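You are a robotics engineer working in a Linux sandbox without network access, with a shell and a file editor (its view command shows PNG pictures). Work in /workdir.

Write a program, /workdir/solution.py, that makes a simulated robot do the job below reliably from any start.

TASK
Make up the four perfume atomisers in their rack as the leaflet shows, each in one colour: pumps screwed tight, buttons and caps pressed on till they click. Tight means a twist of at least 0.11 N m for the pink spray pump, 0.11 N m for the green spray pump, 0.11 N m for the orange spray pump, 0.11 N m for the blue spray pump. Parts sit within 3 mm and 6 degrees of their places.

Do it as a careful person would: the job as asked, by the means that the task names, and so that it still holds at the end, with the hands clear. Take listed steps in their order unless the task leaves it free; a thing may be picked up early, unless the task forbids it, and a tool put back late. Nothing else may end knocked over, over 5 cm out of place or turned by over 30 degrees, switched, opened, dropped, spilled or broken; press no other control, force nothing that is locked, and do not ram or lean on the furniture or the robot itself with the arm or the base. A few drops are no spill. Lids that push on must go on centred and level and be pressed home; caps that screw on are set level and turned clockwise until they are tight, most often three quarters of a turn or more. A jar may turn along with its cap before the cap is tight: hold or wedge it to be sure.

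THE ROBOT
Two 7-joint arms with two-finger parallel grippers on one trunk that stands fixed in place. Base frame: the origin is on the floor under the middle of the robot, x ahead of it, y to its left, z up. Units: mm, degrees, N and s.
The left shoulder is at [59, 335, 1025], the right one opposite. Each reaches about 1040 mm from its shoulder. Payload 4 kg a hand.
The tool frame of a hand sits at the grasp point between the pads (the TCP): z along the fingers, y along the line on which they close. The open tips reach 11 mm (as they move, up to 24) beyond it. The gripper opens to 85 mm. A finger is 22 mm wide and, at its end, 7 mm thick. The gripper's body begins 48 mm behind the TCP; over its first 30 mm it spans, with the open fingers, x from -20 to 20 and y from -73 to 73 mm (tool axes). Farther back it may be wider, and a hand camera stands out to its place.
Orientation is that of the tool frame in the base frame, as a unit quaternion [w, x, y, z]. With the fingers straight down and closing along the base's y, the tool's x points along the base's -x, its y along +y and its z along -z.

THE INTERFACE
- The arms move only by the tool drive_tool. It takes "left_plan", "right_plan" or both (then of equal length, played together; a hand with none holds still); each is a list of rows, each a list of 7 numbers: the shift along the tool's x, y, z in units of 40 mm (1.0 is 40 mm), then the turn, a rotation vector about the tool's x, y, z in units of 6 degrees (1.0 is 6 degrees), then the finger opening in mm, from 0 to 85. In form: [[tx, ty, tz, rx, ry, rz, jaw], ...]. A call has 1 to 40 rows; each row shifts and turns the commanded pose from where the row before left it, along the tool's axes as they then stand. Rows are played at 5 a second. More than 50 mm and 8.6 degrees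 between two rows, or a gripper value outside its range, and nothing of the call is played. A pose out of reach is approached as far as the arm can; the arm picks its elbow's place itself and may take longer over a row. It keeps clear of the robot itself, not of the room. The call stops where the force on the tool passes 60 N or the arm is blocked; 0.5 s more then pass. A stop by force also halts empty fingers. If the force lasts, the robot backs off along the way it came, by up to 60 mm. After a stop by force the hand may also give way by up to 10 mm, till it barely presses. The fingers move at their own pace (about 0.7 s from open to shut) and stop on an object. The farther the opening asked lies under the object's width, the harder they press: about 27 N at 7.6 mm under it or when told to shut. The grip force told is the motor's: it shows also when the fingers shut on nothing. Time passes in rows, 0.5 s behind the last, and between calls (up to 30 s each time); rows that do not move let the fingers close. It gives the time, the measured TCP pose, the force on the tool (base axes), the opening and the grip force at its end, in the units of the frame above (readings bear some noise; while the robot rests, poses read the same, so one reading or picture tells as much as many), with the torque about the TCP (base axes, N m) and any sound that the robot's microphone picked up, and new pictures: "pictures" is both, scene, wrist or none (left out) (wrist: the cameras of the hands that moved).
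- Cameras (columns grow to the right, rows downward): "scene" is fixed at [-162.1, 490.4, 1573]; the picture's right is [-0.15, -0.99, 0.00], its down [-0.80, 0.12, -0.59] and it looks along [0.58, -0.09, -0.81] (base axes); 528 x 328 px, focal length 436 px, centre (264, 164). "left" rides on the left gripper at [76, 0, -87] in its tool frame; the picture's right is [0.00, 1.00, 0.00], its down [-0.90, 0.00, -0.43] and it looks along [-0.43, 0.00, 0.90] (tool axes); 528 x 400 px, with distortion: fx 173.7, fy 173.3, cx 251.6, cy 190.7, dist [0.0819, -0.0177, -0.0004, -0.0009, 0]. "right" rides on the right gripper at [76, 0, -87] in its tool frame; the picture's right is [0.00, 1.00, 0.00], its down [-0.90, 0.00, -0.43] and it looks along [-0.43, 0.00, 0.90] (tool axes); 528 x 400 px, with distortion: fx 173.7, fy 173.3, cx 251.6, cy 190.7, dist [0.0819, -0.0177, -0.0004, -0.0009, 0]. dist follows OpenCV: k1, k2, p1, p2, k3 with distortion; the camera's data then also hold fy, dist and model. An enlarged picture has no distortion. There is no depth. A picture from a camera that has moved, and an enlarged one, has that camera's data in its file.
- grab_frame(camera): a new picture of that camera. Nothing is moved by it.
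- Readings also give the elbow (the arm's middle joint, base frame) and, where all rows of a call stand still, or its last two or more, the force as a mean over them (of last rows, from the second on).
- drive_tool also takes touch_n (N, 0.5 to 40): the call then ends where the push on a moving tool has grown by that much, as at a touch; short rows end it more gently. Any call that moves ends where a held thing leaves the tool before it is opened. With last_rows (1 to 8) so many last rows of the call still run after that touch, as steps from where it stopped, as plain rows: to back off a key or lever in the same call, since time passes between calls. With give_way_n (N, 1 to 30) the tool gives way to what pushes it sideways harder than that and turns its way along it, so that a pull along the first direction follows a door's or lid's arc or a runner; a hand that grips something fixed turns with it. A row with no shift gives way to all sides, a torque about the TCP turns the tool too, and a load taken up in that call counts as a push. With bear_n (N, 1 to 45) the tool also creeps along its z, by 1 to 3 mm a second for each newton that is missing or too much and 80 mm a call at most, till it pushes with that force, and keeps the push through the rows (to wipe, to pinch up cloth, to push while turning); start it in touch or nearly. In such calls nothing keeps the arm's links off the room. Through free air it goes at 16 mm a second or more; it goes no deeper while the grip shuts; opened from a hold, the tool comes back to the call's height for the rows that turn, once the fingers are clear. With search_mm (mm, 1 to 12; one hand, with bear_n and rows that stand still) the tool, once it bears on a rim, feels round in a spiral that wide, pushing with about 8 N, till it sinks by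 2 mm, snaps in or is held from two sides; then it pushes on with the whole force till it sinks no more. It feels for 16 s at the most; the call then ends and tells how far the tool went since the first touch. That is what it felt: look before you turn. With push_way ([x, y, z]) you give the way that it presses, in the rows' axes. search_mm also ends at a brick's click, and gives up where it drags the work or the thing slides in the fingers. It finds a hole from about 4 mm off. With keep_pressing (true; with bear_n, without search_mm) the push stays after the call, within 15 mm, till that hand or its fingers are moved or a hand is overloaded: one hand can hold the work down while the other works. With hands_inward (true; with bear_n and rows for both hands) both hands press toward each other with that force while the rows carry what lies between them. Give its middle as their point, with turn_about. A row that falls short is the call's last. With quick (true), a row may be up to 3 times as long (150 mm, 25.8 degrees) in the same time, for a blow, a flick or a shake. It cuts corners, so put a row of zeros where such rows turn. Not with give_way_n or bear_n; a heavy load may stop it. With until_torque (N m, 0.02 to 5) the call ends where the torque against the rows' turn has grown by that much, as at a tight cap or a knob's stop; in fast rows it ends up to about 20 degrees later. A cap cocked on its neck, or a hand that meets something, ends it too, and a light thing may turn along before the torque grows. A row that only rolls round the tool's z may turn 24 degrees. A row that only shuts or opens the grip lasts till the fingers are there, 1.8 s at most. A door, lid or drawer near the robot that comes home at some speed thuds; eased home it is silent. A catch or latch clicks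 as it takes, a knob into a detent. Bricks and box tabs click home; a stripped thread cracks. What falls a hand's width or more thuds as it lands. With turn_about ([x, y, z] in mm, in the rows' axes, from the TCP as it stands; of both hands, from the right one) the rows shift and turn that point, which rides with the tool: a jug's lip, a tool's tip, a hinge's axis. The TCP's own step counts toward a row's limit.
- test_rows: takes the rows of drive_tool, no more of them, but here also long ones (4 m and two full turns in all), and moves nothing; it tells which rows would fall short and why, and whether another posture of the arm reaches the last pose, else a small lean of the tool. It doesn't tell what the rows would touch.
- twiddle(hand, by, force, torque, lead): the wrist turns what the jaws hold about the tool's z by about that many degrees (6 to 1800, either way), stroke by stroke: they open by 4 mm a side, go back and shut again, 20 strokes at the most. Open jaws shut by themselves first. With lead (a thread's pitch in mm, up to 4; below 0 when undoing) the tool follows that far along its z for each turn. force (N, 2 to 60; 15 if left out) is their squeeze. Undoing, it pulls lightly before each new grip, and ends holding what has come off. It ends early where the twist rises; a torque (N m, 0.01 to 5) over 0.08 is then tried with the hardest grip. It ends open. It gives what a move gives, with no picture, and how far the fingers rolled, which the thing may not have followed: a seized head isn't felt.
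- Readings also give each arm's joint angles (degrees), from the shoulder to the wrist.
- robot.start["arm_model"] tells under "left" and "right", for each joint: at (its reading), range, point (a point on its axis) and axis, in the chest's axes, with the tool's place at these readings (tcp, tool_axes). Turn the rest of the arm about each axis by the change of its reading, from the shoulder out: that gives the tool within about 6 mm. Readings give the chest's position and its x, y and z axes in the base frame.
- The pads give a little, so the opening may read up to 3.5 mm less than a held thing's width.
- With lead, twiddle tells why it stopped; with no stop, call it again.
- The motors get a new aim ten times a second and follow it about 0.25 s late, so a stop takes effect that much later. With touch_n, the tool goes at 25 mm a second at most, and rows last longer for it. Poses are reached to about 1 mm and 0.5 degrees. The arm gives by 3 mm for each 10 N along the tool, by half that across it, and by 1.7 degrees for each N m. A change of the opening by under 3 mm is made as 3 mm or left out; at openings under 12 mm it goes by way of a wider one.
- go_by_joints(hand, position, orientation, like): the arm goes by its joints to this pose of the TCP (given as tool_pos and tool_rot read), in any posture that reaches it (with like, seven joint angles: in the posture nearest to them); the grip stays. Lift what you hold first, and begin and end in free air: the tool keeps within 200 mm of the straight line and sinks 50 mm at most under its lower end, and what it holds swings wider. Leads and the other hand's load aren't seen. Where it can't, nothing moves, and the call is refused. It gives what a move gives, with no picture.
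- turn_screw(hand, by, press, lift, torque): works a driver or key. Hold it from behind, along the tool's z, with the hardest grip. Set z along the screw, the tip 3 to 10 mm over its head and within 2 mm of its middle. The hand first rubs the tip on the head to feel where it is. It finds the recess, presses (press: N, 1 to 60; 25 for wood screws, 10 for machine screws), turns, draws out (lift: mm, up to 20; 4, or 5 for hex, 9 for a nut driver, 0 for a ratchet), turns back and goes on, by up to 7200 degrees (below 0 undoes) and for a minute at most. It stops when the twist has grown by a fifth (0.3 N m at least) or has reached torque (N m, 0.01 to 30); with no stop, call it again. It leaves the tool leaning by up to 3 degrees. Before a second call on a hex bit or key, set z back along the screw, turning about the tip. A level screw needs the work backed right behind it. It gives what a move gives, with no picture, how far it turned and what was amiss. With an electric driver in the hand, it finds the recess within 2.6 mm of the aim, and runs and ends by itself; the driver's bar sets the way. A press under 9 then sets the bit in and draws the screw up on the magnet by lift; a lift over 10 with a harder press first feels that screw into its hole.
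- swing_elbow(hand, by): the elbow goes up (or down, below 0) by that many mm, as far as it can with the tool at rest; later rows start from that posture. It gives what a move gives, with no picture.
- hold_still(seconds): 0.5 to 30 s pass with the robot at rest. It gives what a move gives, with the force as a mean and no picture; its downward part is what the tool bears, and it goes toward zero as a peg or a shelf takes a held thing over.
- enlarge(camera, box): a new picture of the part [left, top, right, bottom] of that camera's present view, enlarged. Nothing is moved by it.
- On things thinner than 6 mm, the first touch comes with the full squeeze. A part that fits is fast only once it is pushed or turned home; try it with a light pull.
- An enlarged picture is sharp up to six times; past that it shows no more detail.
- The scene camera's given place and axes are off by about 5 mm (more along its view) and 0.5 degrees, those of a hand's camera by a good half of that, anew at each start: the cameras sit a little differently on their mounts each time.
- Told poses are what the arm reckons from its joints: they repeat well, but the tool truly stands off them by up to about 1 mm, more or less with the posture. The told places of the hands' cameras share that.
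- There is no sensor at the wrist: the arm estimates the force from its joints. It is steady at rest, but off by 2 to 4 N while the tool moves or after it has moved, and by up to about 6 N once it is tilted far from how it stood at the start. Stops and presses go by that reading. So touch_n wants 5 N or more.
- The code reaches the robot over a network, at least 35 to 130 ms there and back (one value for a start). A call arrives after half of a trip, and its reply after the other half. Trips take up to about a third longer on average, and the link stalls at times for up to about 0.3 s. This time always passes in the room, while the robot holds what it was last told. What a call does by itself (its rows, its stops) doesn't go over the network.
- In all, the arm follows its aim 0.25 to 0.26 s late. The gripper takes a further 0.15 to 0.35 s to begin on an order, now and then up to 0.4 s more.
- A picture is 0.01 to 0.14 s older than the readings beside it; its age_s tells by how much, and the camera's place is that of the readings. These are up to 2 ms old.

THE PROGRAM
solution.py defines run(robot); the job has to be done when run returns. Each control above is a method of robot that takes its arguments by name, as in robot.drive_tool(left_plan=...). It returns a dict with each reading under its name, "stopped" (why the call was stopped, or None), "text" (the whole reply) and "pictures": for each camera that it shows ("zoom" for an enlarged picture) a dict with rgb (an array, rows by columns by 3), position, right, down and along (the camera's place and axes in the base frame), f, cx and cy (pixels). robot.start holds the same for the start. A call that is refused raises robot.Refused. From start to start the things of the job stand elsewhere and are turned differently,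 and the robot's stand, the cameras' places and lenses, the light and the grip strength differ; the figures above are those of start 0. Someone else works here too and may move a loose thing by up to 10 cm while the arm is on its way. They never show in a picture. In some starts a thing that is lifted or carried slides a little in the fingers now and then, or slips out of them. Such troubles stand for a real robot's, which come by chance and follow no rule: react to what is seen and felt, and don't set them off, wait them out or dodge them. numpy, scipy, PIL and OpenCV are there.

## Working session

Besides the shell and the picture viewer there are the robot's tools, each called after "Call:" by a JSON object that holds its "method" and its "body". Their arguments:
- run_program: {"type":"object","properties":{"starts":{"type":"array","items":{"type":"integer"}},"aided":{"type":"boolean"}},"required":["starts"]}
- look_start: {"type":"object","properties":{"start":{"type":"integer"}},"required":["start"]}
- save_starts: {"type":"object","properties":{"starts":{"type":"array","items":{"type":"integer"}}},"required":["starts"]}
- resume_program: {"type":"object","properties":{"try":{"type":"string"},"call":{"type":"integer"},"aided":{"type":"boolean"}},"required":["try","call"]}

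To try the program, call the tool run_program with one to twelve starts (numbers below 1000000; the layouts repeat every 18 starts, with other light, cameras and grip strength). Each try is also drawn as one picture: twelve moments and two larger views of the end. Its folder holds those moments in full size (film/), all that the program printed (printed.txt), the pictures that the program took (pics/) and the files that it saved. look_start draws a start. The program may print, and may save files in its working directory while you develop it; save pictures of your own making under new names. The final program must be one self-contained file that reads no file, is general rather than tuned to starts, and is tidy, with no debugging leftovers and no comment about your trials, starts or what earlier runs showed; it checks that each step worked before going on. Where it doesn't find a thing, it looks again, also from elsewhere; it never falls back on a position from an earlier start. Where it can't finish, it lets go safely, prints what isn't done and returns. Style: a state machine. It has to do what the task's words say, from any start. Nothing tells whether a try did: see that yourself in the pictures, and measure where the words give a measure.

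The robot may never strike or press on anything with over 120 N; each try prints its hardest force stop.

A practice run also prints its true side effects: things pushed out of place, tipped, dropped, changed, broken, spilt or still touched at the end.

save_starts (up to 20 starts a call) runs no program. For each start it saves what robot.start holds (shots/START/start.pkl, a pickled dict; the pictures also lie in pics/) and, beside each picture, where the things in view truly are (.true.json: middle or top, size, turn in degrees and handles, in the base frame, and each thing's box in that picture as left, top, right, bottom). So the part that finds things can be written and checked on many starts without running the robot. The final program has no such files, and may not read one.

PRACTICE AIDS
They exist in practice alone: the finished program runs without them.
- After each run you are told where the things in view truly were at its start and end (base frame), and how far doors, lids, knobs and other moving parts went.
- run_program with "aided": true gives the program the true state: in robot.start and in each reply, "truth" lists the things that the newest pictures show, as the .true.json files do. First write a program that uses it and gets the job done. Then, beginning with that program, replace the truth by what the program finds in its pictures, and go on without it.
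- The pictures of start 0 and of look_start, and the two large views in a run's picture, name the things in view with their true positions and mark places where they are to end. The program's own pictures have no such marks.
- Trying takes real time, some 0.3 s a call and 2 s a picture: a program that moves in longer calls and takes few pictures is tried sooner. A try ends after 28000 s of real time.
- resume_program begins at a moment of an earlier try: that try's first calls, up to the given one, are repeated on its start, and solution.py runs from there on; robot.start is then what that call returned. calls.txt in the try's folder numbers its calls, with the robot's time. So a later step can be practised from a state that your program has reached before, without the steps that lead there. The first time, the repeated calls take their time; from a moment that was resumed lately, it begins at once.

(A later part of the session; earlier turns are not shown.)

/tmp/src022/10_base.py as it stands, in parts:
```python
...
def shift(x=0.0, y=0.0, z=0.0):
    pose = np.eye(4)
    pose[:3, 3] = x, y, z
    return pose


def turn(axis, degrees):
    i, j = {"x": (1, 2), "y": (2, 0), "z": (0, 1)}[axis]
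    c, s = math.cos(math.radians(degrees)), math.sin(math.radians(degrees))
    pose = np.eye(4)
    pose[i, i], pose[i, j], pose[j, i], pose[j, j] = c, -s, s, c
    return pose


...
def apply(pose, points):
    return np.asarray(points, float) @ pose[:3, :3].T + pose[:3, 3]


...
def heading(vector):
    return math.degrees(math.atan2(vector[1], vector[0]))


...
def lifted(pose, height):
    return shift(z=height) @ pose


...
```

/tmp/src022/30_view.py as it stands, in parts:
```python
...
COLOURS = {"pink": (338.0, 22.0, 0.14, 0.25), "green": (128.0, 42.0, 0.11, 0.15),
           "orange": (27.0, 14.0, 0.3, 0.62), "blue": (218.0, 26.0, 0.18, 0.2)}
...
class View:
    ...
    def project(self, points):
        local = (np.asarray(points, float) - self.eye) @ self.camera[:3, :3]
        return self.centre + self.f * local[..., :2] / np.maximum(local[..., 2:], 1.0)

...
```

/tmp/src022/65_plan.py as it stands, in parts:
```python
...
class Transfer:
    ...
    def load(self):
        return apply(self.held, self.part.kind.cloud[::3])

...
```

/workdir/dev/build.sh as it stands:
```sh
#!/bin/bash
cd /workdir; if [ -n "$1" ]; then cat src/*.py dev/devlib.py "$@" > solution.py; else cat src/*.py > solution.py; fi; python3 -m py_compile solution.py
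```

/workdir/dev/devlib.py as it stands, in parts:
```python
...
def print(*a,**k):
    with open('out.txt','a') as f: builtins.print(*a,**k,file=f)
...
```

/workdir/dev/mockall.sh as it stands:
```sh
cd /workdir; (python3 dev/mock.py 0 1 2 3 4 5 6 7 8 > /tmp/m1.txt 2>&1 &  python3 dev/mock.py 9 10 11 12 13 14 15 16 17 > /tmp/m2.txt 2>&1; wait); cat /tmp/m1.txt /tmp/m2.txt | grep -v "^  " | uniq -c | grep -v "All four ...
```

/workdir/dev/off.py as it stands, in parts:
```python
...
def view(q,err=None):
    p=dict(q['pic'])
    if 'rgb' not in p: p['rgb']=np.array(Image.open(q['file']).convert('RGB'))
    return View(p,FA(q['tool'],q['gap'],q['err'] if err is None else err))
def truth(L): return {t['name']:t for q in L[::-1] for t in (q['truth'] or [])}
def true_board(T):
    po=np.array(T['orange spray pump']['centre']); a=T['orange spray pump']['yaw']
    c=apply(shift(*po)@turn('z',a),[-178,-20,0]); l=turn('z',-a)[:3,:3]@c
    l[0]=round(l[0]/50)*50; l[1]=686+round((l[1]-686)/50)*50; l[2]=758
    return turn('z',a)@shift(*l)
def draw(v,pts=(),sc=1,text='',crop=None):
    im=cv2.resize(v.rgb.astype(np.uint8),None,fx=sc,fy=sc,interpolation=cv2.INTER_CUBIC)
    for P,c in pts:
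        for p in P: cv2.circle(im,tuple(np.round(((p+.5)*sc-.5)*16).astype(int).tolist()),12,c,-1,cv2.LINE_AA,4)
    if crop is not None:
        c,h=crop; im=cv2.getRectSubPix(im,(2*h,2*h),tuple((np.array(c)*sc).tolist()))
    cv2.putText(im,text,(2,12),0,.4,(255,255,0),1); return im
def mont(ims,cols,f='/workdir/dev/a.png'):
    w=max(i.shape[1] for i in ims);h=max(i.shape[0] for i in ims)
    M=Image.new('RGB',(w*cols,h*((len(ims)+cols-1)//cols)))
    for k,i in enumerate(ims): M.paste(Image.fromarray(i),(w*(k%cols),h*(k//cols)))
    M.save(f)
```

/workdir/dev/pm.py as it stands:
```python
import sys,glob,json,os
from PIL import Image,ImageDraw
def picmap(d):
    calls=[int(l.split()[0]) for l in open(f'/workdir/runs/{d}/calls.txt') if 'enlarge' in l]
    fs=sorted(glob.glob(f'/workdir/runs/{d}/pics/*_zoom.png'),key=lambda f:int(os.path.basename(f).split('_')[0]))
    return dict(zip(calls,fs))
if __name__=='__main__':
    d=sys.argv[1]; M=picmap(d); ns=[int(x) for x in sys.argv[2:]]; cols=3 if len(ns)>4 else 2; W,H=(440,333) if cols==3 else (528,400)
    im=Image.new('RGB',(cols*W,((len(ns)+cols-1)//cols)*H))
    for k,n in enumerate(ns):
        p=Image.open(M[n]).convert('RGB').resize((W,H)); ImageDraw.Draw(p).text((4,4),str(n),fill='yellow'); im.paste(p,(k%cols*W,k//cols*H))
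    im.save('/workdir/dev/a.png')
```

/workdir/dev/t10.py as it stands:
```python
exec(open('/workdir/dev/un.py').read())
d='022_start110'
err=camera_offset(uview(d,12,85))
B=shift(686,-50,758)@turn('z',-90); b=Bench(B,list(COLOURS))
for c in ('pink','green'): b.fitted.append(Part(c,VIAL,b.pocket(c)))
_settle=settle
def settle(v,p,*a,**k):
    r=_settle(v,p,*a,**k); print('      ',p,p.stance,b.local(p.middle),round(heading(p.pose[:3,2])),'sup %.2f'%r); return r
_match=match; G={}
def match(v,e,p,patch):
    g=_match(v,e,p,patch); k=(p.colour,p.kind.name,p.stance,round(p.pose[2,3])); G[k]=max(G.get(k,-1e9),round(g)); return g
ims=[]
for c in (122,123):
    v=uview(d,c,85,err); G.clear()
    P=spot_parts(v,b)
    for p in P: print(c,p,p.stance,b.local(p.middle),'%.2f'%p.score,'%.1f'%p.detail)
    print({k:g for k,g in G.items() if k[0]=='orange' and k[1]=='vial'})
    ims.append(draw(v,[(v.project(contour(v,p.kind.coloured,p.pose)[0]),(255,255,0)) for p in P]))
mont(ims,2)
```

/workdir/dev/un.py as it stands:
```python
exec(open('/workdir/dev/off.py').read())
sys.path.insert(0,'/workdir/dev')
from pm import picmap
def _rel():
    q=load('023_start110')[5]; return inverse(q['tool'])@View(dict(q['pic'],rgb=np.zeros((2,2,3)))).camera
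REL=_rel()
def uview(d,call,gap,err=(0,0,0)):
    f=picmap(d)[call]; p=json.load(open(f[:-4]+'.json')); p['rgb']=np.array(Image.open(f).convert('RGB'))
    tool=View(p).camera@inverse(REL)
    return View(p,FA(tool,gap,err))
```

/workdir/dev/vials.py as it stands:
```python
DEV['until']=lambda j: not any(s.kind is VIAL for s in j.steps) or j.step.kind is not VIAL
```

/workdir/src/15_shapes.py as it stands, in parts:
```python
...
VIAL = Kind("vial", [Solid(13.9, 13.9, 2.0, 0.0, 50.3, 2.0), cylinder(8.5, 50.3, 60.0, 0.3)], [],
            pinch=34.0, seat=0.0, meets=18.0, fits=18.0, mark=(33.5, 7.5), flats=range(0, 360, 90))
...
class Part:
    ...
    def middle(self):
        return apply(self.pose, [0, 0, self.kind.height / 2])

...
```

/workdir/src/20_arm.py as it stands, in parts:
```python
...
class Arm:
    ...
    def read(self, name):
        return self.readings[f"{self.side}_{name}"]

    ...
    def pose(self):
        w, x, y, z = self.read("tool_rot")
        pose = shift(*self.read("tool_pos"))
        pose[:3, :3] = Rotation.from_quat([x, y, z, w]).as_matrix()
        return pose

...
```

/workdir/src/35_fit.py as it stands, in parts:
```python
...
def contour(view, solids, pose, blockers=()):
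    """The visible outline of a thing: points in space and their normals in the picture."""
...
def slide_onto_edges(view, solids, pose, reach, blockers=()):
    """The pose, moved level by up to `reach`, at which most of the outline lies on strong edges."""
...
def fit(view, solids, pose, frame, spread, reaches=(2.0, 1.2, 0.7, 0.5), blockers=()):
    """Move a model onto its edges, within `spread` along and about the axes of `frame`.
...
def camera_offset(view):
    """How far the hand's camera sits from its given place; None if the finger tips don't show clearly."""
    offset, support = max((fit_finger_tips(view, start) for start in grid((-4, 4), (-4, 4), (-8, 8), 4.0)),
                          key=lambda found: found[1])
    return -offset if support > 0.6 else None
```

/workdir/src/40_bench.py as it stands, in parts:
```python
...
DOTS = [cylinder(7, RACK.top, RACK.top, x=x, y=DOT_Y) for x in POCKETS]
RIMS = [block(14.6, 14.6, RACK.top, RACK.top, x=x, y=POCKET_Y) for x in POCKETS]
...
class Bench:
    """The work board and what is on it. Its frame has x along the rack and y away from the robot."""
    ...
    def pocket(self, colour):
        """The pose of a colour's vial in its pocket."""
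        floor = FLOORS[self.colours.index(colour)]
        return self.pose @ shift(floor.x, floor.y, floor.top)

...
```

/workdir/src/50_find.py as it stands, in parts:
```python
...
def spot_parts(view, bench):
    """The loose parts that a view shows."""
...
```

View /workdir/dev/a.png

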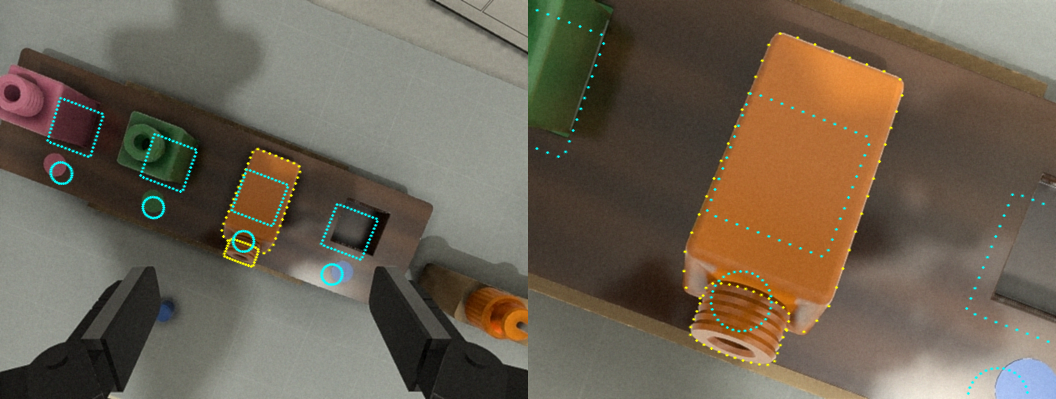

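```bash
cd /workdir; sed -n 1,22p runs/022_start110/calls.txt | cut -c1-150; cat > /tmp/fixb.py <<'EOF'
s=open('/workdir/dev/t10.py').read()
s=s.replace("b=Bench(B,list(COLOURS))","""
v=uview(d,122,85,err); mid=apply(B,[0,30,28])
B=max((fit(v,[DOTS[0],DOTS[1],DOTS[3],RIMS[3]],slide_onto_edges(v,[DOTS[0],DOTS[1],DOTS[3],RIMS[3]],lifted(B,dz),9.0),shift(*mid),[5,5,10,0,0,2],(3.0,2.0,1.2,0.8,0.8)) for dz in (0,5,10,15,20)),key=lambda t:t[1]); print(B[1],B[0][:3,3]); B=B[0]
b=Bench(B,list(COLOURS))""").replace("@turn('z',-90); \n","@turn('z',-90)\n")
open('/workdir/dev/t10.py','w').write(s)
EOF
python3 /tmp/fixb.py; python3 dev/t10.py | grep -v "pump\|^{" | cut -c1-160
```

```text
1 0.1 s enlarge
2 0.2 s enlarge
3 7.1 s drive_tool
4 12.9 s drive_tool
5 13.1 s enlarge
6 16.4 s drive_tool
7 16.6 s enlarge
8 18.7 s drive_tool
9 18.8 s enlarge
10 22.4 s drive_tool
11 25.8 s drive_tool
12 26.0 s enlarge
13 28.1 s drive_tool
14 28.2 s enlarge
15 32.4 s drive_tool
16 36.6 s drive_tool
17 36.8 s enlarge
18 41.1 s drive_tool
19 43.6 s drive_tool
20 43.7 s enlarge
21 47.8 s drive_tool
22 48.0 s enlarge
0.9701178669929504 [691.4  -52.04 768.33]
       orange vial 0 [31.99 33.66 40.  ] 10 sup 0.34
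       orange vial 0 [31.49 36.75 58.  ] 139 sup 0.15
       orange vial 90 [31.69 26.87 41.9 ] 179 sup 0.68
       blue button 0 [ -6.95 -69.11   5.5 ] -89 sup 0.93
       blue button 90 [ -7.07 -68.47   6.35] -1 sup 1.00
122 orange vial 90 [31.69 26.87 41.9 ] 0.54 1.5
       orange vial 0 [31.8 26.7 40. ] -30 sup 0.41
       orange vial 0 [29.9  29.22 58.  ] 55 sup 0.31
       orange vial 90 [31.79 26.06 41.9 ] 179 sup 0.69
       orange cap 90 [30.94 22.82 40.4 ] 90 sup 0.48
123 orange vial 90 [31.79 26.06 41.9 ] 0.51 4.3
```

```bash
cd /workdir; time bash dev/mockall.sh | cut -c1-170 | head -30
```

```text
      1 0 t 1170 cpu 25 margin 10.9 ('seek pink button', 'left', ) clear 2.7 ('screw blue pump', 'left') {'pic': 131, 'survey': 1, 'swing': 3, 'set_down': 2}
      1 1 t 1192 cpu 22 margin 15.5 ('face blue button', 'right', ) clear 2.2 ('screw pink pump', 'right') {'pic': 134, 'swing': 1, 'survey': 1, 'set_down': 1}
      1 2 t 1177 cpu 19 margin 17.3 ('face pink button', 'right', ) clear 2.7 ('insert orange vial', 'left') {'pic': 133, 'swing': 1, 'survey': 1, 'set_down': 1}
      1 3 t 1232 cpu 32 margin 9.5 ('face pink button', 'left', ) clear 2.7 ('screw green pump', 'left') {'pic': 143, 'survey': 1, 'set_down': 4, 'swing': 2}
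      1 4 t 1192 cpu 19 margin 13.7 ('face green button', 'left', ) clear 2.3 ('screw orange pump', 'right') {'pic': 127, 'survey': 1, 'set_down': 1, 'swing': 1}
      1 5 t 1211 cpu 23 margin 9.1 ('face green button', 'left', ) clear 2.2 ('screw green pump', 'right') {'pic': 145, 'survey': 1, 'set_down': 2}
      1 6 t 1106 cpu 26 margin 10.1 ('seek pink vial', 'right', ) clear 2.7 ('screw blue pump', 'right') {'pic': 124, 'survey': 1, 'swing': 1}
      1 7 t 1142 cpu 17 margin 14.2 ('face green button', 'left', ) clear 2.3 ('screw blue pump', 'right') {'pic': 125, 'survey': 1}
      1 8 t 1325 cpu 31 margin 8.9 ('set_down green cap', 'right', ) clear 1.9 ('insert blue vial', 'left') {'pic': 153, 'survey': 1, 'set_down': 5, 'swing': 3}
      1 9 t 1158 cpu 19 margin 9.2 ('face green button', 'left', ) clear 2.7 ('screw pink pump', 'left') {'pic': 132, 'survey': 1, 'set_down': 2, 'swing': 2}
      1 10 t 1091 cpu 36 margin 11.8 ('seek pink vial', 'right', ) clear 2.7 ('screw green pump', 'right') {'pic': 123, 'survey': 1}
      1 11 t 1255 cpu 27 margin 16.6 ('face green button', 'right', ) clear 2.7 ('screw pink pump', 'left') {'pic': 140, 'survey': 1, 'set_down': 3, 'swing': 2}
      1 12 t 1172 cpu 23 margin 14.4 ('face green button', 'right', ) clear 2.2 ('screw pink pump', 'right') {'pic': 137, 'survey': 1, 'set_down': 2}
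      1 13 t 1214 cpu 24 margin 15.7 ('face blue button', 'left', ) clear 2.2 ('screw blue pump', 'right') {'pic': 134, 'survey': 1, 'set_down': 1}
      1 14 t 1170 cpu 22 margin 20.9 ('face pink button', 'right', ) clear 2.2 ('screw pink pump', 'right') {'pic': 131, 'survey': 1, 'set_down': 1}
      1 15 t 1215 cpu 19 margin 20.6 ('pick orange cap', 'right', ) clear 2.3 ('screw green pump', 'right') {'pic': 140, 'survey': 1, 'set_down': 3, 'swing': 1}
      1 16 t 1180 cpu 26 margin 12.9 ('face green button', 'left', ) clear 2.2 ('screw pink pump', 'right') {'pic': 134, 'survey': 1, 'set_down': 1}
      1 17 t 1217 cpu 34 margin 9.0 ('set_down blue vial', 'right', ) clear 2.7 ('screw pink pump', 'right') {'pic': 142, 'survey': 1, 'set_down': 3, 'swing': 1, 'swingH'
real	3m49.940s
user	7m22.336s
sys	0m0.409s
```

```bash
cd /workdir; bash dev/build.sh dev/full.py dev/vials.py
```

```text
(no output)
```

Call:
{"method": "run_program", "body": {"starts": [107,108,110,8], "aided": true}}

```text
start 107: the program ran to its end; ended at 274 s after 149 calls; force stops 0; side effects: none; picture: runs/025_start107/film.png
truly, at the start (base frame, mm): pink perfume vial middle [565.0, -292.0, 788.0], turned -62.0 degrees; green perfume vial middle [750.0, -285.0, 788.0], turned 15.0 degrees; orange perfume vial middle [485.0, -297.0, 788.0], turned -177.0 degrees; blue perfume vial middle [775.0, -35.0, 754.0], turned -41.0 degrees; pink spray pump middle [405.0, -593.0, 798.0], turned -135.0 degrees; pink spray button middle [719.0, -217.0, 763.0], turned 26.0 degrees; pink atomiser cap middle [383.0, -517.0, 771.0], turned -158.0 degrees; green spray pump middle [328.0, -671.0, 798.0], turned -135.0 degrees; green spray button middle [627.0, -507.0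, 763.0], turned -7.0 degrees; green atomiser cap middle [527.0, -347.0, 771.0], turned 20.0 degrees; orange spray pump middle [444.0, -554.0, 798.0], turned -135.0 degrees; orange spray button middle [832.0, -244.0, 763.0], turned 33.0 degrees; orange atomiser cap middle [243.0, -577.0, 771.0], turned -160.0 degrees; blue spray pump middle [367.0, -632.0, 798.0], turned -135.0 degrees; blue spray button middle [662.0, -191.0, 763.0], turned 168.0 degrees; blue atomiser cap middle [388.0, -675.0, 771.0], turned -65.0 degrees
truly, at the end (base frame, mm): pink perfume vial middle [651.0, -373.0, 798.0], turned -135.0 degrees; green perfume vial middle [606.0, -419.0, 798.0], turned -135.0 degrees; orange perfume vial middle [561.0, -464.0, 798.0], turned -135.0 degrees; blue perfume vial middle [515.0, -509.0, 798.0], turned -135.0 degrees; pink spray pump middle [405.0, -593.0, 798.0], turned -135.0 degrees; pink spray button middle [719.0, -217.0, 763.0], turned 26.0 degrees; pink atomiser cap middle [383.0, -517.0, 771.0], turned -158.0 degrees; green spray pump middle [328.0, -671.0, 798.0], turned -135.0 degrees; green spray button middle [627.0, -507.0, 763.0], turned -7.0 degrees; green atomiser cap middle [527.0, -347.0, 771.0], turned 20.0 degrees; orange spray pump middle [444.0, -554.0, 798.0], turned -135.0 degrees; orange spray button middle [832.0, -244.0, 763.0], turned 33.0 degrees; orange atomiser cap middle [243.0, -577.0, 771.0], turned -160.0 degrees; blue spray pump middle [367.0, -632.0, 798.0], turned -135.0 degrees; blue spray button middle [662.0, -191.0, 763.0], turned 168.0 degrees; blue atomiser cap middle [388.0, -675.0, 771.0], turned -65.0 degrees

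start 108: the program ran to its end; ended at 197 s after 113 calls; force stops 0; side effects: none; picture: runs/025_start108/film.png
truly, at the start (base frame, mm): pink perfume vial middle [362.0, 533.0, 788.0], turned 48.0 degrees; green perfume vial middle [151.0, 631.0, 788.0], turned 53.0 degrees; orange perfume vial middle [499.0, 302.0, 788.0], turned -168.0 degrees; blue perfume vial middle [396.0, 701.0, 788.0], turned 51.0 degrees; pink spray pump middle [664.0, 334.0, 798.0], turned -45.0 degrees; pink spray button middle [190.0, 601.0, 763.0], turned 147.0 degrees; pink atomiser cap middle [670.0, 408.0, 771.0], turned 91.0 degrees; green spray pump middle [742.0, 257.0, 798.0], turned -45.0 degrees; green spray button middle [476.0, 453.0, 763.0], turned -22.0 degrees; green atomiser cap middle [418.0, 402.0, 771.0], turned -92.0 degrees; orange spray pump middle [625.0, 373.0, 798.0], turned -45.0 degrees; orange spray button middle [336.0, 793.0, 763.0], turned 70.0 degrees; orange atomiser cap middle [489.0, 371.0, 771.0], turned -130.0 degrees; blue spray pump middle [703.0, 295.0, 798.0], turned -45.0 degrees; blue spray button middle [337.0, 678.0, 763.0], turned 0.0 degrees; blue atomiser cap middle [843.0, 255.0, 753.0], turned -23.0 degrees
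truly, at the end (base frame, mm): pink perfume vial middle [445.0, 580.0, 798.0], turned -45.0 degrees; green perfume vial middle [490.0, 535.0, 798.0], turned -45.0 degrees; orange perfume vial middle [534.0, 489.0, 798.0], turned -45.0 degrees; blue perfume vial middle [580.0, 444.0, 798.0], turned -45.0 degrees; pink spray pump middle [664.0, 334.0, 798.0], turned -45.0 degrees; pink spray button middle [190.0, 601.0, 763.0], turned 147.0 degrees; pink atomiser cap middle [670.0, 408.0, 771.0], turned 91.0 degrees; green spray pump middle [742.0, 257.0, 798.0], turned -45.0 degrees; green spray button middle [476.0, 453.0, 763.0], turned -22.0 degrees; green atomiser cap middle [418.0, 402.0, 771.0], turned -92.0 degrees; orange spray pump middle [625.0, 373.0, 798.0], turned -45.0 degrees; orange spray button middle [336.0, 793.0, 763.0], turned 70.0 degrees; orange atomiser cap middle [489.0, 371.0, 771.0], turned -130.0 degrees; blue spray pump middle [703.0, 295.0, 798.0], turned -45.0 degrees; blue spray button middle [337.0, 678.0, 763.0], turned 0.0 degrees; blue atomiser cap middle [843.0, 255.0, 753.0], turned -23.0 degrees

start 110: the program ran to its end; ended at 463 s after 241 calls; force stops 0; side effects: none; picture: runs/025_start110/film.png
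truly, at the start (base frame, mm): pink perfume vial middle [681.0, 224.0, 788.0], turned 176.0 degrees; green perfume vial middle [627.0, 84.0, 788.0], turned -96.0 degrees; orange perfume vial middle [576.0, 209.0, 788.0], turned 141.0 degrees; blue perfume vial middle [758.0, 164.0, 788.0], turned 170.0 degrees; pink spray pump middle [706.0, -283.0, 798.0], turned -90.0 degrees; pink spray button middle [550.0, 2.0, 763.0], turned -145.0 degrees; pink atomiser cap middle [548.0, -210.0, 771.0], turned 46.0 degrees; green spray pump middle [706.0, -393.0, 798.0], turned -90.0 degrees; green spray button middle [747.0, 218.0, 763.0], turned -179.0 degrees; green atomiser cap middle [609.0, -300.0, 771.0], turned -47.0 degrees; orange spray pump middle [706.0, -228.0, 798.0], turned -90.0 degrees; orange spray button middle [586.0, 122.0, 763.0], turned -112.0 degrees; orange atomiser cap middle [538.0, -306.0, 771.0], turned -17.0 degrees; blue spray pump middle [706.0, -338.0, 798.0], turned -90.0 degrees; blue spray button middle [617.0, -44.0, 763.0], turned -106.0 degrees; blue atomiser cap middle [798.0, -293.0, 771.0], turned 168.0 degrees
truly, at the end (base frame, mm): pink perfume vial middle [723.0, 45.0, 798.0], turned -90.0 degrees; green perfume vial middle [724.0, -19.0, 798.0], turned -90.0 degrees; orange perfume vial middle [725.0, -82.0, 798.0], turned -90.0 degrees; blue perfume vial middle [725.0, -146.0, 798.0], turned -90.0 degrees; pink spray pump middle [706.0, -283.0, 798.0], turned -90.0 degrees; pink spray button middle [550.0, 2.0, 763.0], turned -145.0 degrees; pink atomiser cap middle [548.0, -210.0, 771.0], turned 46.0 degrees; green spray pump middle [706.0, -393.0, 798.0], turned -90.0 degrees; green spray button middle [747.0, 218.0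, 763.0], turned -179.0 degrees; green atomiser cap middle [609.0, -300.0, 771.0], turned -47.0 degrees; orange spray pump middle [706.0, -228.0, 798.0], turned -90.0 degrees; orange spray button middle [619.0, 146.0, 763.0], turned -93.0 degrees; orange atomiser cap middle [538.0, -306.0, 771.0], turned -17.0 degrees; blue spray pump middle [706.0, -338.0, 798.0], turned -90.0 degrees; blue spray button middle [617.0, -44.0, 763.0], turned -106.0 degrees; blue atomiser cap middle [798.0, -293.0, 771.0], turned 168.0 degrees
orange vial, INSERT: the left arm was stopped: stopped in row 13 (left hand): the held thing left the tool; the commanded pose is now the measured one
orange vial, PICK: the fingers met something
orange vial, PICK: the fingers met something

start 8: the program ran to its end; ended at 270 s after 144 calls; force stops 0; side effects: none; picture: runs/025_start8/film.png
truly, at the start (base frame, mm): pink perfume vial middle [685.0, 265.0, 788.0], turned -145.0 degrees; green perfume vial middle [589.0, 245.0, 788.0], turned 62.0 degrees; orange perfume vial middle [795.0, 94.0, 788.0], turned 71.0 degrees; blue perfume vial middle [749.0, 277.0, 788.0], turned 8.0 degrees; pink spray pump middle [706.0, -283.0, 798.0], turned -90.0 degrees; pink spray button middle [675.0, 172.0, 763.0], turned 37.0 degrees; pink atomiser cap middle [562.0, -178.0, 771.0], turned 120.0 degrees; green spray pump middle [706.0, -393.0, 798.0], turned -90.0 degrees; green spray button middle [542.0, -100.0, 763.0], turned -6.0 degrees; green atomiser cap middle [759.0, -471.0, 753.0], turned -144.0 degrees; orange spray pump middle [706.0, -228.0, 798.0], turned -90.0 degrees; orange spray button middle [686.0, 359.0, 746.0], turned 98.0 degrees; orange atomiser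 cap middle [644.0, -175.0, 771.0], turned -83.0 degrees; blue spray pump middle [706.0, -338.0, 798.0], turned -90.0 degrees; blue spray button middle [804.0, 314.0, 763.0], turned 173.0 degrees; blue atomiser cap middle [638.0, -90.0, 771.0], turned 2.0 degrees
truly, at the end (base frame, mm): pink perfume vial middle [723.0, 46.0, 798.0], turned -90.0 degrees; green perfume vial middle [723.0, -18.0, 798.0], turned -90.0 degrees; orange perfume vial middle [724.0, -83.0, 798.0], turned -90.0 degrees; blue perfume vial middle [724.0, -147.0, 798.0], turned -90.0 degrees; pink spray pump middle [706.0, -283.0, 798.0], turned -90.0 degrees; pink spray button middle [675.0, 172.0, 763.0], turned 37.0 degrees; pink atomiser cap middle [562.0, -178.0, 771.0], turned 120.0 degrees; green spray pump middle [706.0, -393.0, 798.0], turned -90.0 degrees; green spray button middle [542.0, -100.0, 763.0], turned -7.0 degrees; green atomiser cap middle [759.0, -471.0, 753.0], turned -144.0 degrees; orange spray pump middle [706.0, -228.0, 798.0], turned -90.0 degrees; orange spray button middle [686.0, 359.0, 746.0], turned 98.0 degrees; orange atomiser cap middle [644.0, -175.0, 771.0], turned -83.0 degrees; blue spray pump middle [706.0, -338.0, 798.0], turned -90.0 degrees; blue atomiser cap middle [638.0, -90.0, 771.0], turned 2.0 degrees; atomiser work board middle [686.0, -50.0, 771.0], turned -90.0 degrees
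```

```bash
cd /workdir; for s in 107 108 110 8; do echo "--- $s"; grep -h "camera_offset\|   board" runs/025_start$s/out.txt | cut -c1-140; done; cat > dev/t15.py <<'EOF'
exec(open('/workdir/dev/un.py').read())
d='022_start110'
pm=picmap(d)
for c in (7,9,12,14,17,122): print(c, os.path.basename(pm[c]), json.load(open(pm[c][:-4]+'.json'))['position'], camera_offset(uview(d,c,85)) if c<15 else '')
EOF
python3 dev/t15.py
```

```text
--- 107
    [camera_offset<calibrate] [ 5.11  1.38 -0.92] 
    [camera_offset<calibrate] [ 0.13  0.01 -0.21] 
    [camera_offset<calibrate] [ 1.02 -0.65 -0.47] 
    [camera_offset<calibrate] [-0.09 -0.42  0.82] 
   board [ 556.32 -414.45  758.04] -134.9348844658433 ['pink', 'green', 'orange', 'blue']
--- 108
    [camera_offset<calibrate] [-2.14  1.49  5.2 ] 
    [camera_offset<calibrate] [ 0.04 -0.39 -0.04] 
   board [484.88 485.01 757.69] -45.08549301446621 ['pink', 'green', 'orange', 'blue']
--- 110
    [camera_offset<calibrate] [-5.92 -2.05  5.62] 
    [camera_offset<calibrate] [ 0.05  0.45 -0.18] 
    [camera_offset<calibrate] [ 1.58  1.16 -2.49] 
    [camera_offset<calibrate] [ 0.24  0.04 -0.05] 
   board [686.04 -49.47 757.83] -90.01623962620477 ['pink', 'green', 'orange', 'blue']
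--- 8
    [camera_offset<calibrate] [-1.32 -0.9  -2.92] 
    [camera_offset<calibrate] [-0.1   0.03  0.09] 
    [camera_offset<calibrate] [ 0.01 -0.32 -3.09] 
    [camera_offset<calibrate] [ 0.34  0.25 -0.08] 
   board [685.9  -50.25 757.22] -89.83277351412305 ['pink', 'green', 'orange', 'blue']
7 009_zoom.png [671.2, -290.2, 992.2] [-5.33 -0.04  5.17]
9 012_zoom.png [671.1, -229.7, 992.3] [-5.33 -0.02  5.14]
12 016_zoom.png [669.8, 191.3, 991.1] [ 1.46  1.62 -2.4 ]
14 018_zoom.png [669.8, 131.7, 991.7] [ 1.54  1.6  -2.35]
17 022_zoom.png [692.5, -50.1, 1001.2] 
122 149_zoom.png [723.9, -83.1, 974.1] 
```

```bash
cd /workdir; grep -n "^== \|^orange\|seen_in_hand\|plan<" runs/025_start110/out.txt | sed -n '/orange/,$p' | cut -c1-200 | head -70
```

```text
231:== seek orange vial t=131.4 wall=241
239:== seek orange vial t=138.9 wall=256
246:== seek orange vial t=143.4 wall=265
248:== survey orange vial t=143.4 wall=265
276:== seek orange vial t=163.3 wall=296
283:== face orange vial t=167.0 wall=304
291:== pick orange vial t=171.0 wall=310
292:    [plan<pick] left pick[231.  30.] put[-0. 30.] final=True open44 cost12 goal[724.03 -81.48 767.83] held[-17.     0.    45.44] 
302:== insert orange vial t=184.3 wall=331
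304:orange vial, INSERT: the left arm was stopped: stopped in row 13 (left hand): the held thing left the tool; the commanded pose is now the measured one
305:== recover orange vial t=187.4 wall=338
311:== seek orange vial t=193.5 wall=346
318:== seek orange vial t=197.3 wall=355
325:== seek orange vial t=200.7 wall=362
327:== survey orange vial t=200.7 wall=362
358:== seek orange vial t=225.5 wall=401
365:== face orange vial t=232.3 wall=413
367:== pick orange vial t=232.3 wall=413
368:    [plan<pick] left pick[127. -35.] put[-41.  55.] final=False open44 cost10 goal[ 577.84 -114.44  757.83] held[-27.85   0.    35.5 ] 
377:orange vial, PICK: the fingers met something
378:== recover orange vial t=248.8 wall=438
384:== seek orange vial t=254.8 wall=453
391:== seek orange vial t=260.9 wall=465
393:== survey orange vial t=260.9 wall=465
418:== seek orange vial t=277.6 wall=491
425:== face orange vial t=283.4 wall=502
427:== pick orange vial t=283.4 wall=502
428:    [plan<pick] left pick[127. -30.] put[-41.  60.] final=False open44 cost10 goal[ 577.84 -114.44  757.83] held[-29.44   0.    33.  ] 
437:orange vial, PICK: the fingers met something
438:== recover orange vial t=299.6 wall=520
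444:== seek blue vial t=305.5 wall=526
451:== face blue vial t=311.2 wall=537
465:== pick blue vial t=318.4 wall=547
466:    [plan<pick] left pick[-10.  10.] put[30. 10.] final=False open44 cost14 goal[ 577.84 -114.44  757.83] held[-5.9  -0.   49.48] 
476:== set_down blue vial t=328.9 wall=567
515:    [seen_in_hand<see_hold] change [ 0.49 -0.2   0.09] rot[ 0.01 -0.   -0.04] mid[ 578.16 -114.15  806.33] slid=False 
521:== seek blue vial t=339.9 wall=591
528:== face blue vial t=343.3 wall=599
536:== pick blue vial t=347.6 wall=605
537:    [plan<pick] right pick[-60.  10.] put[-0. 10.] final=True open44 cost8 goal[ 724.02 -145.48  767.83] held[-5.9  -0.   49.48] 
548:== insert blue vial t=364.1 wall=632
587:    [seen_in_hand<see_hold] change [-1.82  0.35 -0.32] rot[-0.   -0.    0.03] mid[ 676.92 -145.19  882.23] slid=False 
598:== check blue vial t=379.3 wall=664
606:== seek orange vial t=381.8 wall=668
613:== face orange vial t=385.1 wall=676
615:== pick orange vial t=385.1 wall=676
616:    [plan<pick] left pick[127. -30.] put[-41.  60.] final=False open44 cost21 goal[ 577.84 -114.44  757.83] held[-29.44  -0.    33.  ] 
627:== set_down orange vial t=404.3 wall=704
666:    [seen_in_hand<see_hold] change [-0.6   0.29 -1.04] rot[-0. -0.  0.] mid[ 577.12 -113.29  806.67] slid=False 
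672:== seek orange vial t=418.0 wall=739
679:== face orange vial t=421.9 wall=748
693:== pick orange vial t=430.1 wall=757
694:    [plan<pick] right pick[49. 10.] put[-0. 10.] final=True open44 cost7 goal[724.03 -81.48 767.83] held[-5.9   0.   49.48] 
705:== insert orange vial t=446.6 wall=777
709:    [seen_in_hand<see_hold] change [ 0.5  -0.04  0.09] rot[ 0.01  0.   -0.07] mid[679.57 -80.89 882.95] slid=False 
720:== check orange vial t=460.7 wall=802
```

```bash
cd /workdir; sed -n '302,326p;358,392p;418,440p;606,627p' runs/025_start110/out.txt | cut -c1-230
```

```text
== insert orange vial t=184.3 wall=331
  #100 drive l n24 t=187.4 p [621.1  82.9 891.9] e [-49.87 164.38  -8.55] F [-1.  -1.3  1.8] T [ 0.2  -0.05  0.16] g 0.0 17.7 q [ -9  45 -35  86  -2  37  58]  ['stopped in row 13 (left hand): the held thing left the tool; the comm
orange vial, INSERT: the left arm was stopped: stopped in row 13 (left hand): the held thing left the tool; the commanded pose is now the measured one
== recover orange vial t=187.4 wall=338
  #101 hold_ l n0 t=188.5 p [621.1  82.9 891.8] e [ 0.   0.  -0.1] F [-0.7 -1.   1.5] T [0.16 0.08 0.12] g 0.0 18.3 q [ -9  45 -35  86  -2  37  58] {'seconds': 0.5} 
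  #102 hold_ l n0 t=189.7 p [621.1  82.9 891.9] e [0.  0.  0.1] F [-0.6 -1.   1.5] T [0.13 0.09 0.08] g 0.0 17.9 q [ -9  45 -35  86  -2  37  58] {'seconds': 0.5} 
  #103 hold_ l n0 t=190.8 p [621.1  82.9 891.9] e [0. 0. 0.] F [-0.7 -1.   1.5] T [0.15 0.06 0.12] g 0.0 18.1 q [ -9  45 -35  86  -1  37  58] {'seconds': 0.5} 
  #104 drive l n1 t=192.1 p [621.1  82.9 891.9] e [0. 0. 0.] F [-0.6 -1.   1.4] T [0.15 0.08 0.11] g 10.0 0.1 q [ -9  45 -35  86  -2  37  58]  
  #105 drive l n4 t=193.5 p [620.9  82.8 932.2] e [-0.22 -0.13  0.29] F [-0.9  0.6 -0.1] T [-0.29 -0.1  -0.06] g 10.0 0.1 q [ -9  42 -36  84  -2  42  57]  
== seek orange vial t=193.5 wall=346
  #106 drive l n11 t=197.3 p [585.8  91.9 855.1] e [ 0.02 -0.38  0.02] F [0.4 1.5 1.2] T [-0.27  0.22 -0.04] g 85.2 0.1 q [26 36  2 99 -1 26  1]  
  #107 pic39 seek_orange_vial
    [take_in<seek]  cpu0.7
  #108 pic40 seek_orange_vial
    [take_in<seek]  
   -> orange vial mid[569.46 113.33 771.73] st90 yaw-130 top127 sc0.75 d1.4 faced=False TRUE ([569.0, 114.0, 772.0], -53.0, 90)
== seek orange vial t=197.3 wall=355
  #109 drive l n7 t=200.7 p [530.4 129.4 839.5] e [-0.72 -0.23  0.57] F [-0.4 -0.2  1.6] T [ 0.    0.15 -0.04] g 85.2 0.0 q [ 24  32   1 112  -1  17   2]  
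  #110 pic41 seek_orange_vial
    [take_in<seek]  
  #111 pic42 seek_orange_vial
    [take_in<seek]  cpu0.8
   -> None
== seek orange vial t=200.7 wall=362
   -> None
== seek orange vial t=225.5 wall=401
  #123 drive r n24 t=232.3 p [536.3  85.7 839.5] e [0.47 0.34 0.54] F [-1.  -0.6 -0.1] T [-0.07 -0.16  0.03] g 85.2 0.1 q [ 27  46 -24  87  33  34 -26]  
  #124 pic48 seek_orange_vial
    [take_in<seek]  
  #125 pic49 seek_orange_vial
    [take_in<seek]  cpu0.9
   -> orange vial mid[568.68 114.09 771.73] st90 yaw164 top127 sc0.87 d5.0 faced=False TRUE ([569.0, 114.0, 772.0], -53.0, 90)
== face orange vial t=232.3 wall=413
   -> orange vial mid[568.68 114.09 771.73] st90 yaw164 top127 sc0.87 d5.0 faced=False TRUE ([569.0, 114.0, 772.0], -53.0, 90)
== pick orange vial t=232.3 wall=413
    [plan<pick] left pick[127. -35.] put[-41.  55.] final=False open44 cost10 goal[ 577.84 -114.44  757.83] held[-27.85   0.    35.5 ] 
  #126 drive r n21 t=239.3 p [ 477.3 -433.8 1000.2] e [0.08 0.26 0.17] F [-1.1 -1.2 -1.1] T [ 0.12 -0.08 -0.04] g 85.2 0.0 q [-27  16 -16  97   6  62  -5]  
  #127 drive l n22 t=245.2 p [560.6 124.5 816. ] e [-0.2  -0.14 -0.11] F [0.6 2.3 1.8] T [-0.27  0.07 -0.07] g 44.4 0.1 q [  8  39  -2 116 -91  23 -50]  
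  #128 pic50 pick_orange_vial
    [slide_onto_edges<found_again] d[0.51 0.38 0.  ] r[0. 0. 0.] 
    [settle<found_again] sup 0.63 orange vial mid[569.47 114.31 771.73] st90 yaw126 top127 sc0.87 d5.0 faced=False TRUE ([569.0, 114.0, 772.0], -53.0, 90) 
    [colour_share<found_again] 0.97 
  #129 drive l n1 t=246.3 p [561.4 124.9 815.8] e [-0.13  0.07 -0.26] F [1.  0.7 2.4] T [-0.01  0.13 -0.12] g 44.4 0.1 q [  8  39  -2 116 -92  22 -49]  
  #130 drive l n8 t=248.8 p [561.6 125.2 792.8] e [0.06 0.39 7.97] F [-0.4 -0.2  3.6] T [0.07 0.08 0.1 ] g 44.4 0.3 q [   9   42   -1  116 -103   23  -38] {'touch_n': 9.0} ["stopped in row 8 (left hand): the force on the tool chan
orange vial, PICK: the fingers met something
== recover orange vial t=248.8 wall=438
  #131 hold_ l n0 t=249.9 p [561.2 125.  793. ] e [-0.4 -0.2  0.2] F [0.1 0.  3.3] T [-0.04  0.1   0.08] g 44.4 0.4 q [   8   42   -1  116 -102   23  -39] {'seconds': 0.5} 
  #132 hold_ l n0 t=251.1 p [561.2 125.  793. ] e [0. 0. 0.] F [0.1 0.  3.3] T [-0.06  0.09  0.08] g 44.4 0.6 q [   8   42   -1  116 -102   23  -39] {'seconds': 0.5} 
  #133 hold_ l n0 t=252.2 p [561.2 125.  792.9] e [ 0.   0.  -0.1] F [ 0.1 -0.1  3.3] T [-0.04  0.09  0.09] g 44.4 0.7 q [   8   42   -1  116 -102   23  -39] {'seconds': 0.5} 
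  #134 drive l n1 t=253.4 p [561.7 125.2 791.7] e [ 0.5  0.2 -1.2] F [-0.6  0.9  1.6] T [-0.19  0.09  0.06] g 54.4 0.1 q [   8   42   -1  116 -102   23  -39]  
  #135 drive l n4 t=254.8 p [560.7 125.  831.8] e [-0.44 -0.01 -1.1 ] F [0.9 1.1 2. ] T [-0.16  0.35 -0.14] g 54.4 0.0 q [  8  37  -2 116 -88  22 -54]  
== seek orange vial t=254.8 wall=453
  #136 drive l n27 t=260.9 p [531.8 129.9 838.8] e [ 0.64 -0.63 -0.16] F [-0.2  0.3  2.3] T [-0.14  0.16 -0.05] g 85.2 0.0 q [ 20  32  -4 112   9  16  -8]  
  #137 pic51 seek_orange_vial
    [take_in<seek]  cpu0.5
  #138 pic52 seek_orange_vial
    [take_in<seek]  cpu0.8
   -> None
== seek orange vial t=260.9 wall=465
   -> None
== seek orange vial t=277.6 wall=491
  #146 drive r n20 t=283.4 p [538.9  84.9 838.3] e [ 1.02  0.09 -0.63] F [-0.5 -0.9 -1. ] T [ 0.04 -0.06  0.08] g 85.2 0.1 q [ 28  46 -23  87  31  33 -24]  
  #147 pic56 seek_orange_vial
    [take_in<seek]  
  #148 pic57 seek_orange_vial
    [take_in<seek]  cpu0.9
   -> orange vial mid[568.6  114.23 771.73] st90 yaw179 top127 sc0.90 d5.0 faced=False TRUE ([569.0, 114.0, 772.0], -53.0, 90)
== face orange vial t=283.4 wall=502
   -> orange vial mid[568.6  114.23 771.73] st90 yaw179 top127 sc0.90 d5.0 faced=False TRUE ([569.0, 114.0, 772.0], -53.0, 90)
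== pick orange vial t=283.4 wall=502
    [plan<pick] left pick[127. -30.] put[-41.  60.] final=False open44 cost10 goal[ 577.84 -114.44  757.83] held[-29.44   0.    33.  ] 
  #149 drive r n21 t=290.3 p [ 476.8 -433.5 1000.1] e [-0.4   0.61  0.08] F [ 0.5  0.9 -1.2] T [-0.24  0.13  0.17] g 85.2 0.1 q [-25  16 -14  97   5  62  -4]  
  #150 drive l n22 t=296.0 p [561.7 123.2 815.7] e [ 0.3  -0.7  -0.76] F [-0.1 -1.2  0.6] T [0.06 0.04 0.08] g 44.4 0.0 q [  9  38  -3 112 -69  19 -74]  
  #151 pic58 pick_orange_vial
    [slide_onto_edges<found_again] d[ 0.97 -0.22  0.  ] r[0. 0. 0.] 
    [settle<found_again] sup 0.83 orange vial mid[569.73 114.09 771.73] st90 yaw-60 top127 sc0.90 d5.0 faced=False TRUE ([569.0, 114.0, 772.0], -53.0, 90) 
    [colour_share<found_again] 0.98 
  #152 drive l n1 t=297.2 p [562.6 123.7 815.8] e [ 0.15  0.03 -0.67] F [ 0.2 -0.4  1.8] T [0.09 0.15 0.04] g 44.4 0.0 q [  9  38  -3 112 -69  19 -74]  
  #153 drive l n8 t=299.6 p [562.9 122.9 792. ] e [ 0.41 -0.72  6.44] F [0.1 0.6 1.6] T [-0.02  0.13 -0.08] g 44.4 0.0 q [  6  42  -7 112 -77  15 -65] {'touch_n': 9.0} ["stopped in row 8 (left hand): the force on the tool changed 
orange vial, PICK: the fingers met something
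== recover orange vial t=299.6 wall=520
  #154 hold_ l n0 t=300.7 p [562.8 123.3 791.5] e [-0.1  0.4 -0.5] F [0.1 0.7 1.8] T [-0.09  0.15  0.01] g 44.4 0.1 q [  6  42  -7 112 -77  15 -64] {'seconds': 0.5} 
  #155 hold_ l n0 t=301.9 p [562.8 123.3 791.6] e [0.  0.  0.1] F [0.1 0.6 1.9] T [-0.06  0.17  0.01] g 44.4 0.0 q [  6  42  -7 112 -77  15 -64] {'seconds': 0.5} 
== seek orange vial t=381.8 wall=668
  #201 drive r n12 t=385.1 p [537.7  87.2 838.3] e [-0.58  0.44 -0.72] F [-0.5 -1.2 -1. ] T [-0.03 -0.16  0.13] g 85.2 0.1 q [ 26  46 -27  86  36  34 -28]  
  #202 pic72 seek_orange_vial
    [take_in<seek]  
  #203 pic73 seek_orange_vial
    [take_in<seek]  cpu0.8
   -> orange vial mid[568.5  113.85 771.73] st90 yaw152 top127 sc0.88 d5.0 faced=False TRUE ([569.0, 114.0, 772.0], -53.0, 90)
== face orange vial t=385.1 wall=676
   -> orange vial mid[568.5  113.85 771.73] st90 yaw152 top127 sc0.88 d5.0 faced=False TRUE ([569.0, 114.0, 772.0], -53.0, 90)
== pick orange vial t=385.1 wall=676
    [plan<pick] left pick[127. -30.] put[-41.  60.] final=False open44 cost21 goal[ 577.84 -114.44  757.83] held[-29.44  -0.    33.  ] 
  #204 drive r n22 t=392.1 p [ 476.6 -433.5 1000.4] e [-0.65  0.57  0.43] F [-0.5 -1.8 -1.5] T [ 0.15 -0.01 -0.02] g 85.2 0.1 q [-31  17 -22  97   8  62  -7]  
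  #205 drive l n22 t=397.7 p [560.9 123.4 816.7] e [-0.42 -0.12  0.24] F [0.8 1.1 0.4] T [-0.21  0.18 -0.04] g 44.9 0.1 q [  5  39 -10 112 -61  16 -81]  
  #206 pic74 pick_orange_vial
    [slide_onto_edges<found_again] d[1.08 0.35 0.  ] r[0. 0. 0.] 
    [settle<found_again] sup 0.78 orange vial mid[569.63 114.27 771.73] st90 yaw-58 top127 sc0.88 d5.0 faced=False TRUE ([569.0, 114.0, 772.0], -53.0, 90) 
    [colour_share<found_again] 0.97 
  #207 drive l n1 t=398.9 p [561.7 123.6 816.4] e [-0.64 -0.23 -0.03] F [-1.7  0.4  1. ] T [-0.25 -0.17  0.12] g 44.9 0.0 q [  5  39 -10 112 -61  15 -81]  
  #208 drive l n8 t=401.1 p [561.9 123.4 785.8] e [-0.44 -0.42  0.19] F [-0.9  0.8  1.6] T [-0.08  0.03  0.11] g 44.9 0.2 q [ -1  44 -18 112 -66   8 -73] {'touch_n': 9.0} 
  #209 drive l n1 t=403.1 p [561.8 123.4 785.9] e [-0.54 -0.42  0.29] F [-1.   0.4  1.3] T [-0.06 -0.02  0.1 ] g 28.1 23.2 q [ -1  44 -18 112 -66   8 -73]  
  #210 drive l n3 t=404.3 p [562.2 123.7 806.1] e [-0.15 -0.12  0.51] F [0.3 0.4 1.4] T [-0.19  0.28 -0.08] g 28.1 22.7 q [  3  40 -12 112 -63  13 -78]  
== set_down orange vial t=404.3 wall=704
```

```bash
cd /workdir; grep -h "#130 \|#153 " runs/025_start110/out.txt | cut -c150-600; cat dev/off.py
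```

```text
 -38] {'touch_n': 9.0} ["stopped in row 8 (left hand): the force on the tool changed by as much as was asked; the commanded pose now lies on the row's line, as far along as the tool got"]
] {'touch_n': 9.0} ["stopped in row 8 (left hand): the force on the tool changed by as much as was asked; the commanded pose now lies on the row's line, as far along as the tool got"]
import glob,os,pickle,sys,json,re
exec(''.join(open(f).read() for f in sorted(glob.glob('/workdir/src/*.py'))))
np.set_printoptions(precision=2,suppress=True,linewidth=200)
from PIL import Image,ImageDraw
class FA:
    def __init__(s,pose,gap,err): s.pose,s.gap,s.camera_error=pose,gap,np.array(err,float)
def load(d):
    L=pickle.load(open(f'/workdir/runs/{d}/log.pkl','rb'))
    if 'pic' not in L[0]:
        out=[]
        for q in L:
            if 'f' not in q or 'dist' in q: continue
            T=shift(*q['tp']);T[:3,:3]=q['tR']
            out.append(dict(pic=q,tag=q['tag'],side=q['side'],tool=T,gap=q['gap'],err=np.zeros(3),truth=q['truth'],i=len(out)+1))
        return out
    fs=sorted(glob.glob(f'/workdir/runs/{d}/pics/*_zoom.png'),key=lambda f:int(os.path.basename(f).split('_')[0]))
    for i,q in enumerate(L): q['i']=i+1; q['file']=fs[len(fs)-len(L)+i]
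    return L
def view(q,err=None):
    p=dict(q['pic'])
    if 'rgb' not in p: p['rgb']=np.array(Image.open(q['file']).convert('RGB'))
    return View(p,FA(q['tool'],q['gap'],q['err'] if err is None else err))
def truth(L): return {t['name']:t for q in L[::-1] for t in (q['truth'] or [])}
def true_board(T):
    po=np.array(T['orange spray pump']['centre']); a=T['orange spray pump']['yaw']
    c=apply(shift(*po)@turn('z',a),[-178,-20,0]); l=turn('z',-a)[:3,:3]@c
    l[0]=round(l[0]/50)*50; l[1]=686+round((l[1]-686)/50)*50; l[2]=758
    return turn('z',a)@shift(*l)
def draw(v,pts=(),sc=1,text='',crop=None):
    im=cv2.resize(v.rgb.astype(np.uint8),None,fx=sc,fy=sc,interpolation=cv2.INTER_CUBIC)
    for P,c in pts:
        for p in P: cv2.circle(im,tuple(np.round(((p+.5)*sc-.5)*16).astype(int).tolist()),12,c,-1,cv2.LINE_AA,4)
    if crop is not None:
        c,h=crop; im=cv2.getRectSubPix(im,(2*h,2*h),tuple((np.array(c)*sc).tolist()))
    cv2.putText(im,text,(2,12),0,.4,(255,255,0),1); return im
def mont(ims,cols,f='/workdir/dev/a.png'):
    w=max(i.shape[1] for i in ims);h=max(i.shape[0] for i in ims)
    M=Image.new('RGB',(w*cols,h*((len(ims)+cols-1)//cols)))
    for k,i in enumerate(ims): M.paste(Image.fromarray(i),(w*(k%cols),h*(k//cols)))
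    M.save(f)
```

```bash
cd /workdir; cat > dev/t16.py <<'EOF'
exec(open('/workdir/dev/off.py').read())
L=load('025_start110'); b=Bench(true_board(truth(L)),list(COLOURS))
for c in ('pink','green'): b.fitted.append(Part(c,VIAL,b.pocket(c)))
_settle=settle
def settle(v,p,*a,**k):
    r=_settle(v,p,*a,**k)
    if p.colour=='orange': print('      ',p,p.stance,p.middle,round(heading(p.pose[:3,2])),'sup %.2f'%r)
    return r
ims=[]
for i in (39,40,41,42):
    v=view(L[i-1]); P=spot_parts(v,b)
    print(i,[(str(p),p.stance,p.middle.round(),round(p.score,2),round(p.detail,1)) for p in P if p.colour=='orange'])
    ims.append(draw(v,[(v.project(contour(v,p.kind.coloured,p.pose)[0]),(255,255,0)) for p in P],text=str(i)))
mont(ims,2)
EOF
python3 dev/t16.py | cut -c1-220
```

```text
       orange vial 0 [575.69 104.73 788.  ] -22 sup 0.38
       orange vial 90 [569.51 113.28 771.9 ] 127 sup 0.81
       orange button 0 [587.51 138.04 763.5 ] -41 sup 0.77
       orange button 90 [587.81 137.9  764.35] 134 sup 0.67
39 [('orange vial', 90, array([570., 113., 772.]), np.float64(0.75), np.float64(1.5)), ('orange button', 0, array([588., 138., 763.]), np.float32(0.86), np.float64(1.5))]
       orange pump 90 [580.61  99.05 770.5 ] 126 sup 0.66
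       orange cap 0 [580.2   99.58 771.5 ] 42 sup 0.46
       orange cap 90 [579.5  100.72 770.4 ] 126 sup 0.71
40 []
       orange vial 90 [568.99 113.32 771.9 ] 126 sup 0.92
       orange button 0 [587.86 138.19 763.5 ] -127 sup 0.87
       orange button 90 [587.89 138.28 764.35] 45 sup 0.63
41 [('orange vial', 90, array([569., 113., 772.]), np.float64(0.86), np.float64(1.6)), ('orange button', 0, array([588., 138., 763.]), np.float32(0.93), np.float64(1.6))]
       orange vial 90 [569.03 113.32 771.9 ] 126 sup 0.70
       orange button 0 [587.71 138.03 763.5 ] -119 sup 0.63
       orange button 90 [588.   138.33 764.35] 63 sup 0.47
42 [('orange button', 0, array([588., 138., 763.]), np.float32(0.79), np.float64(4.9))]
```

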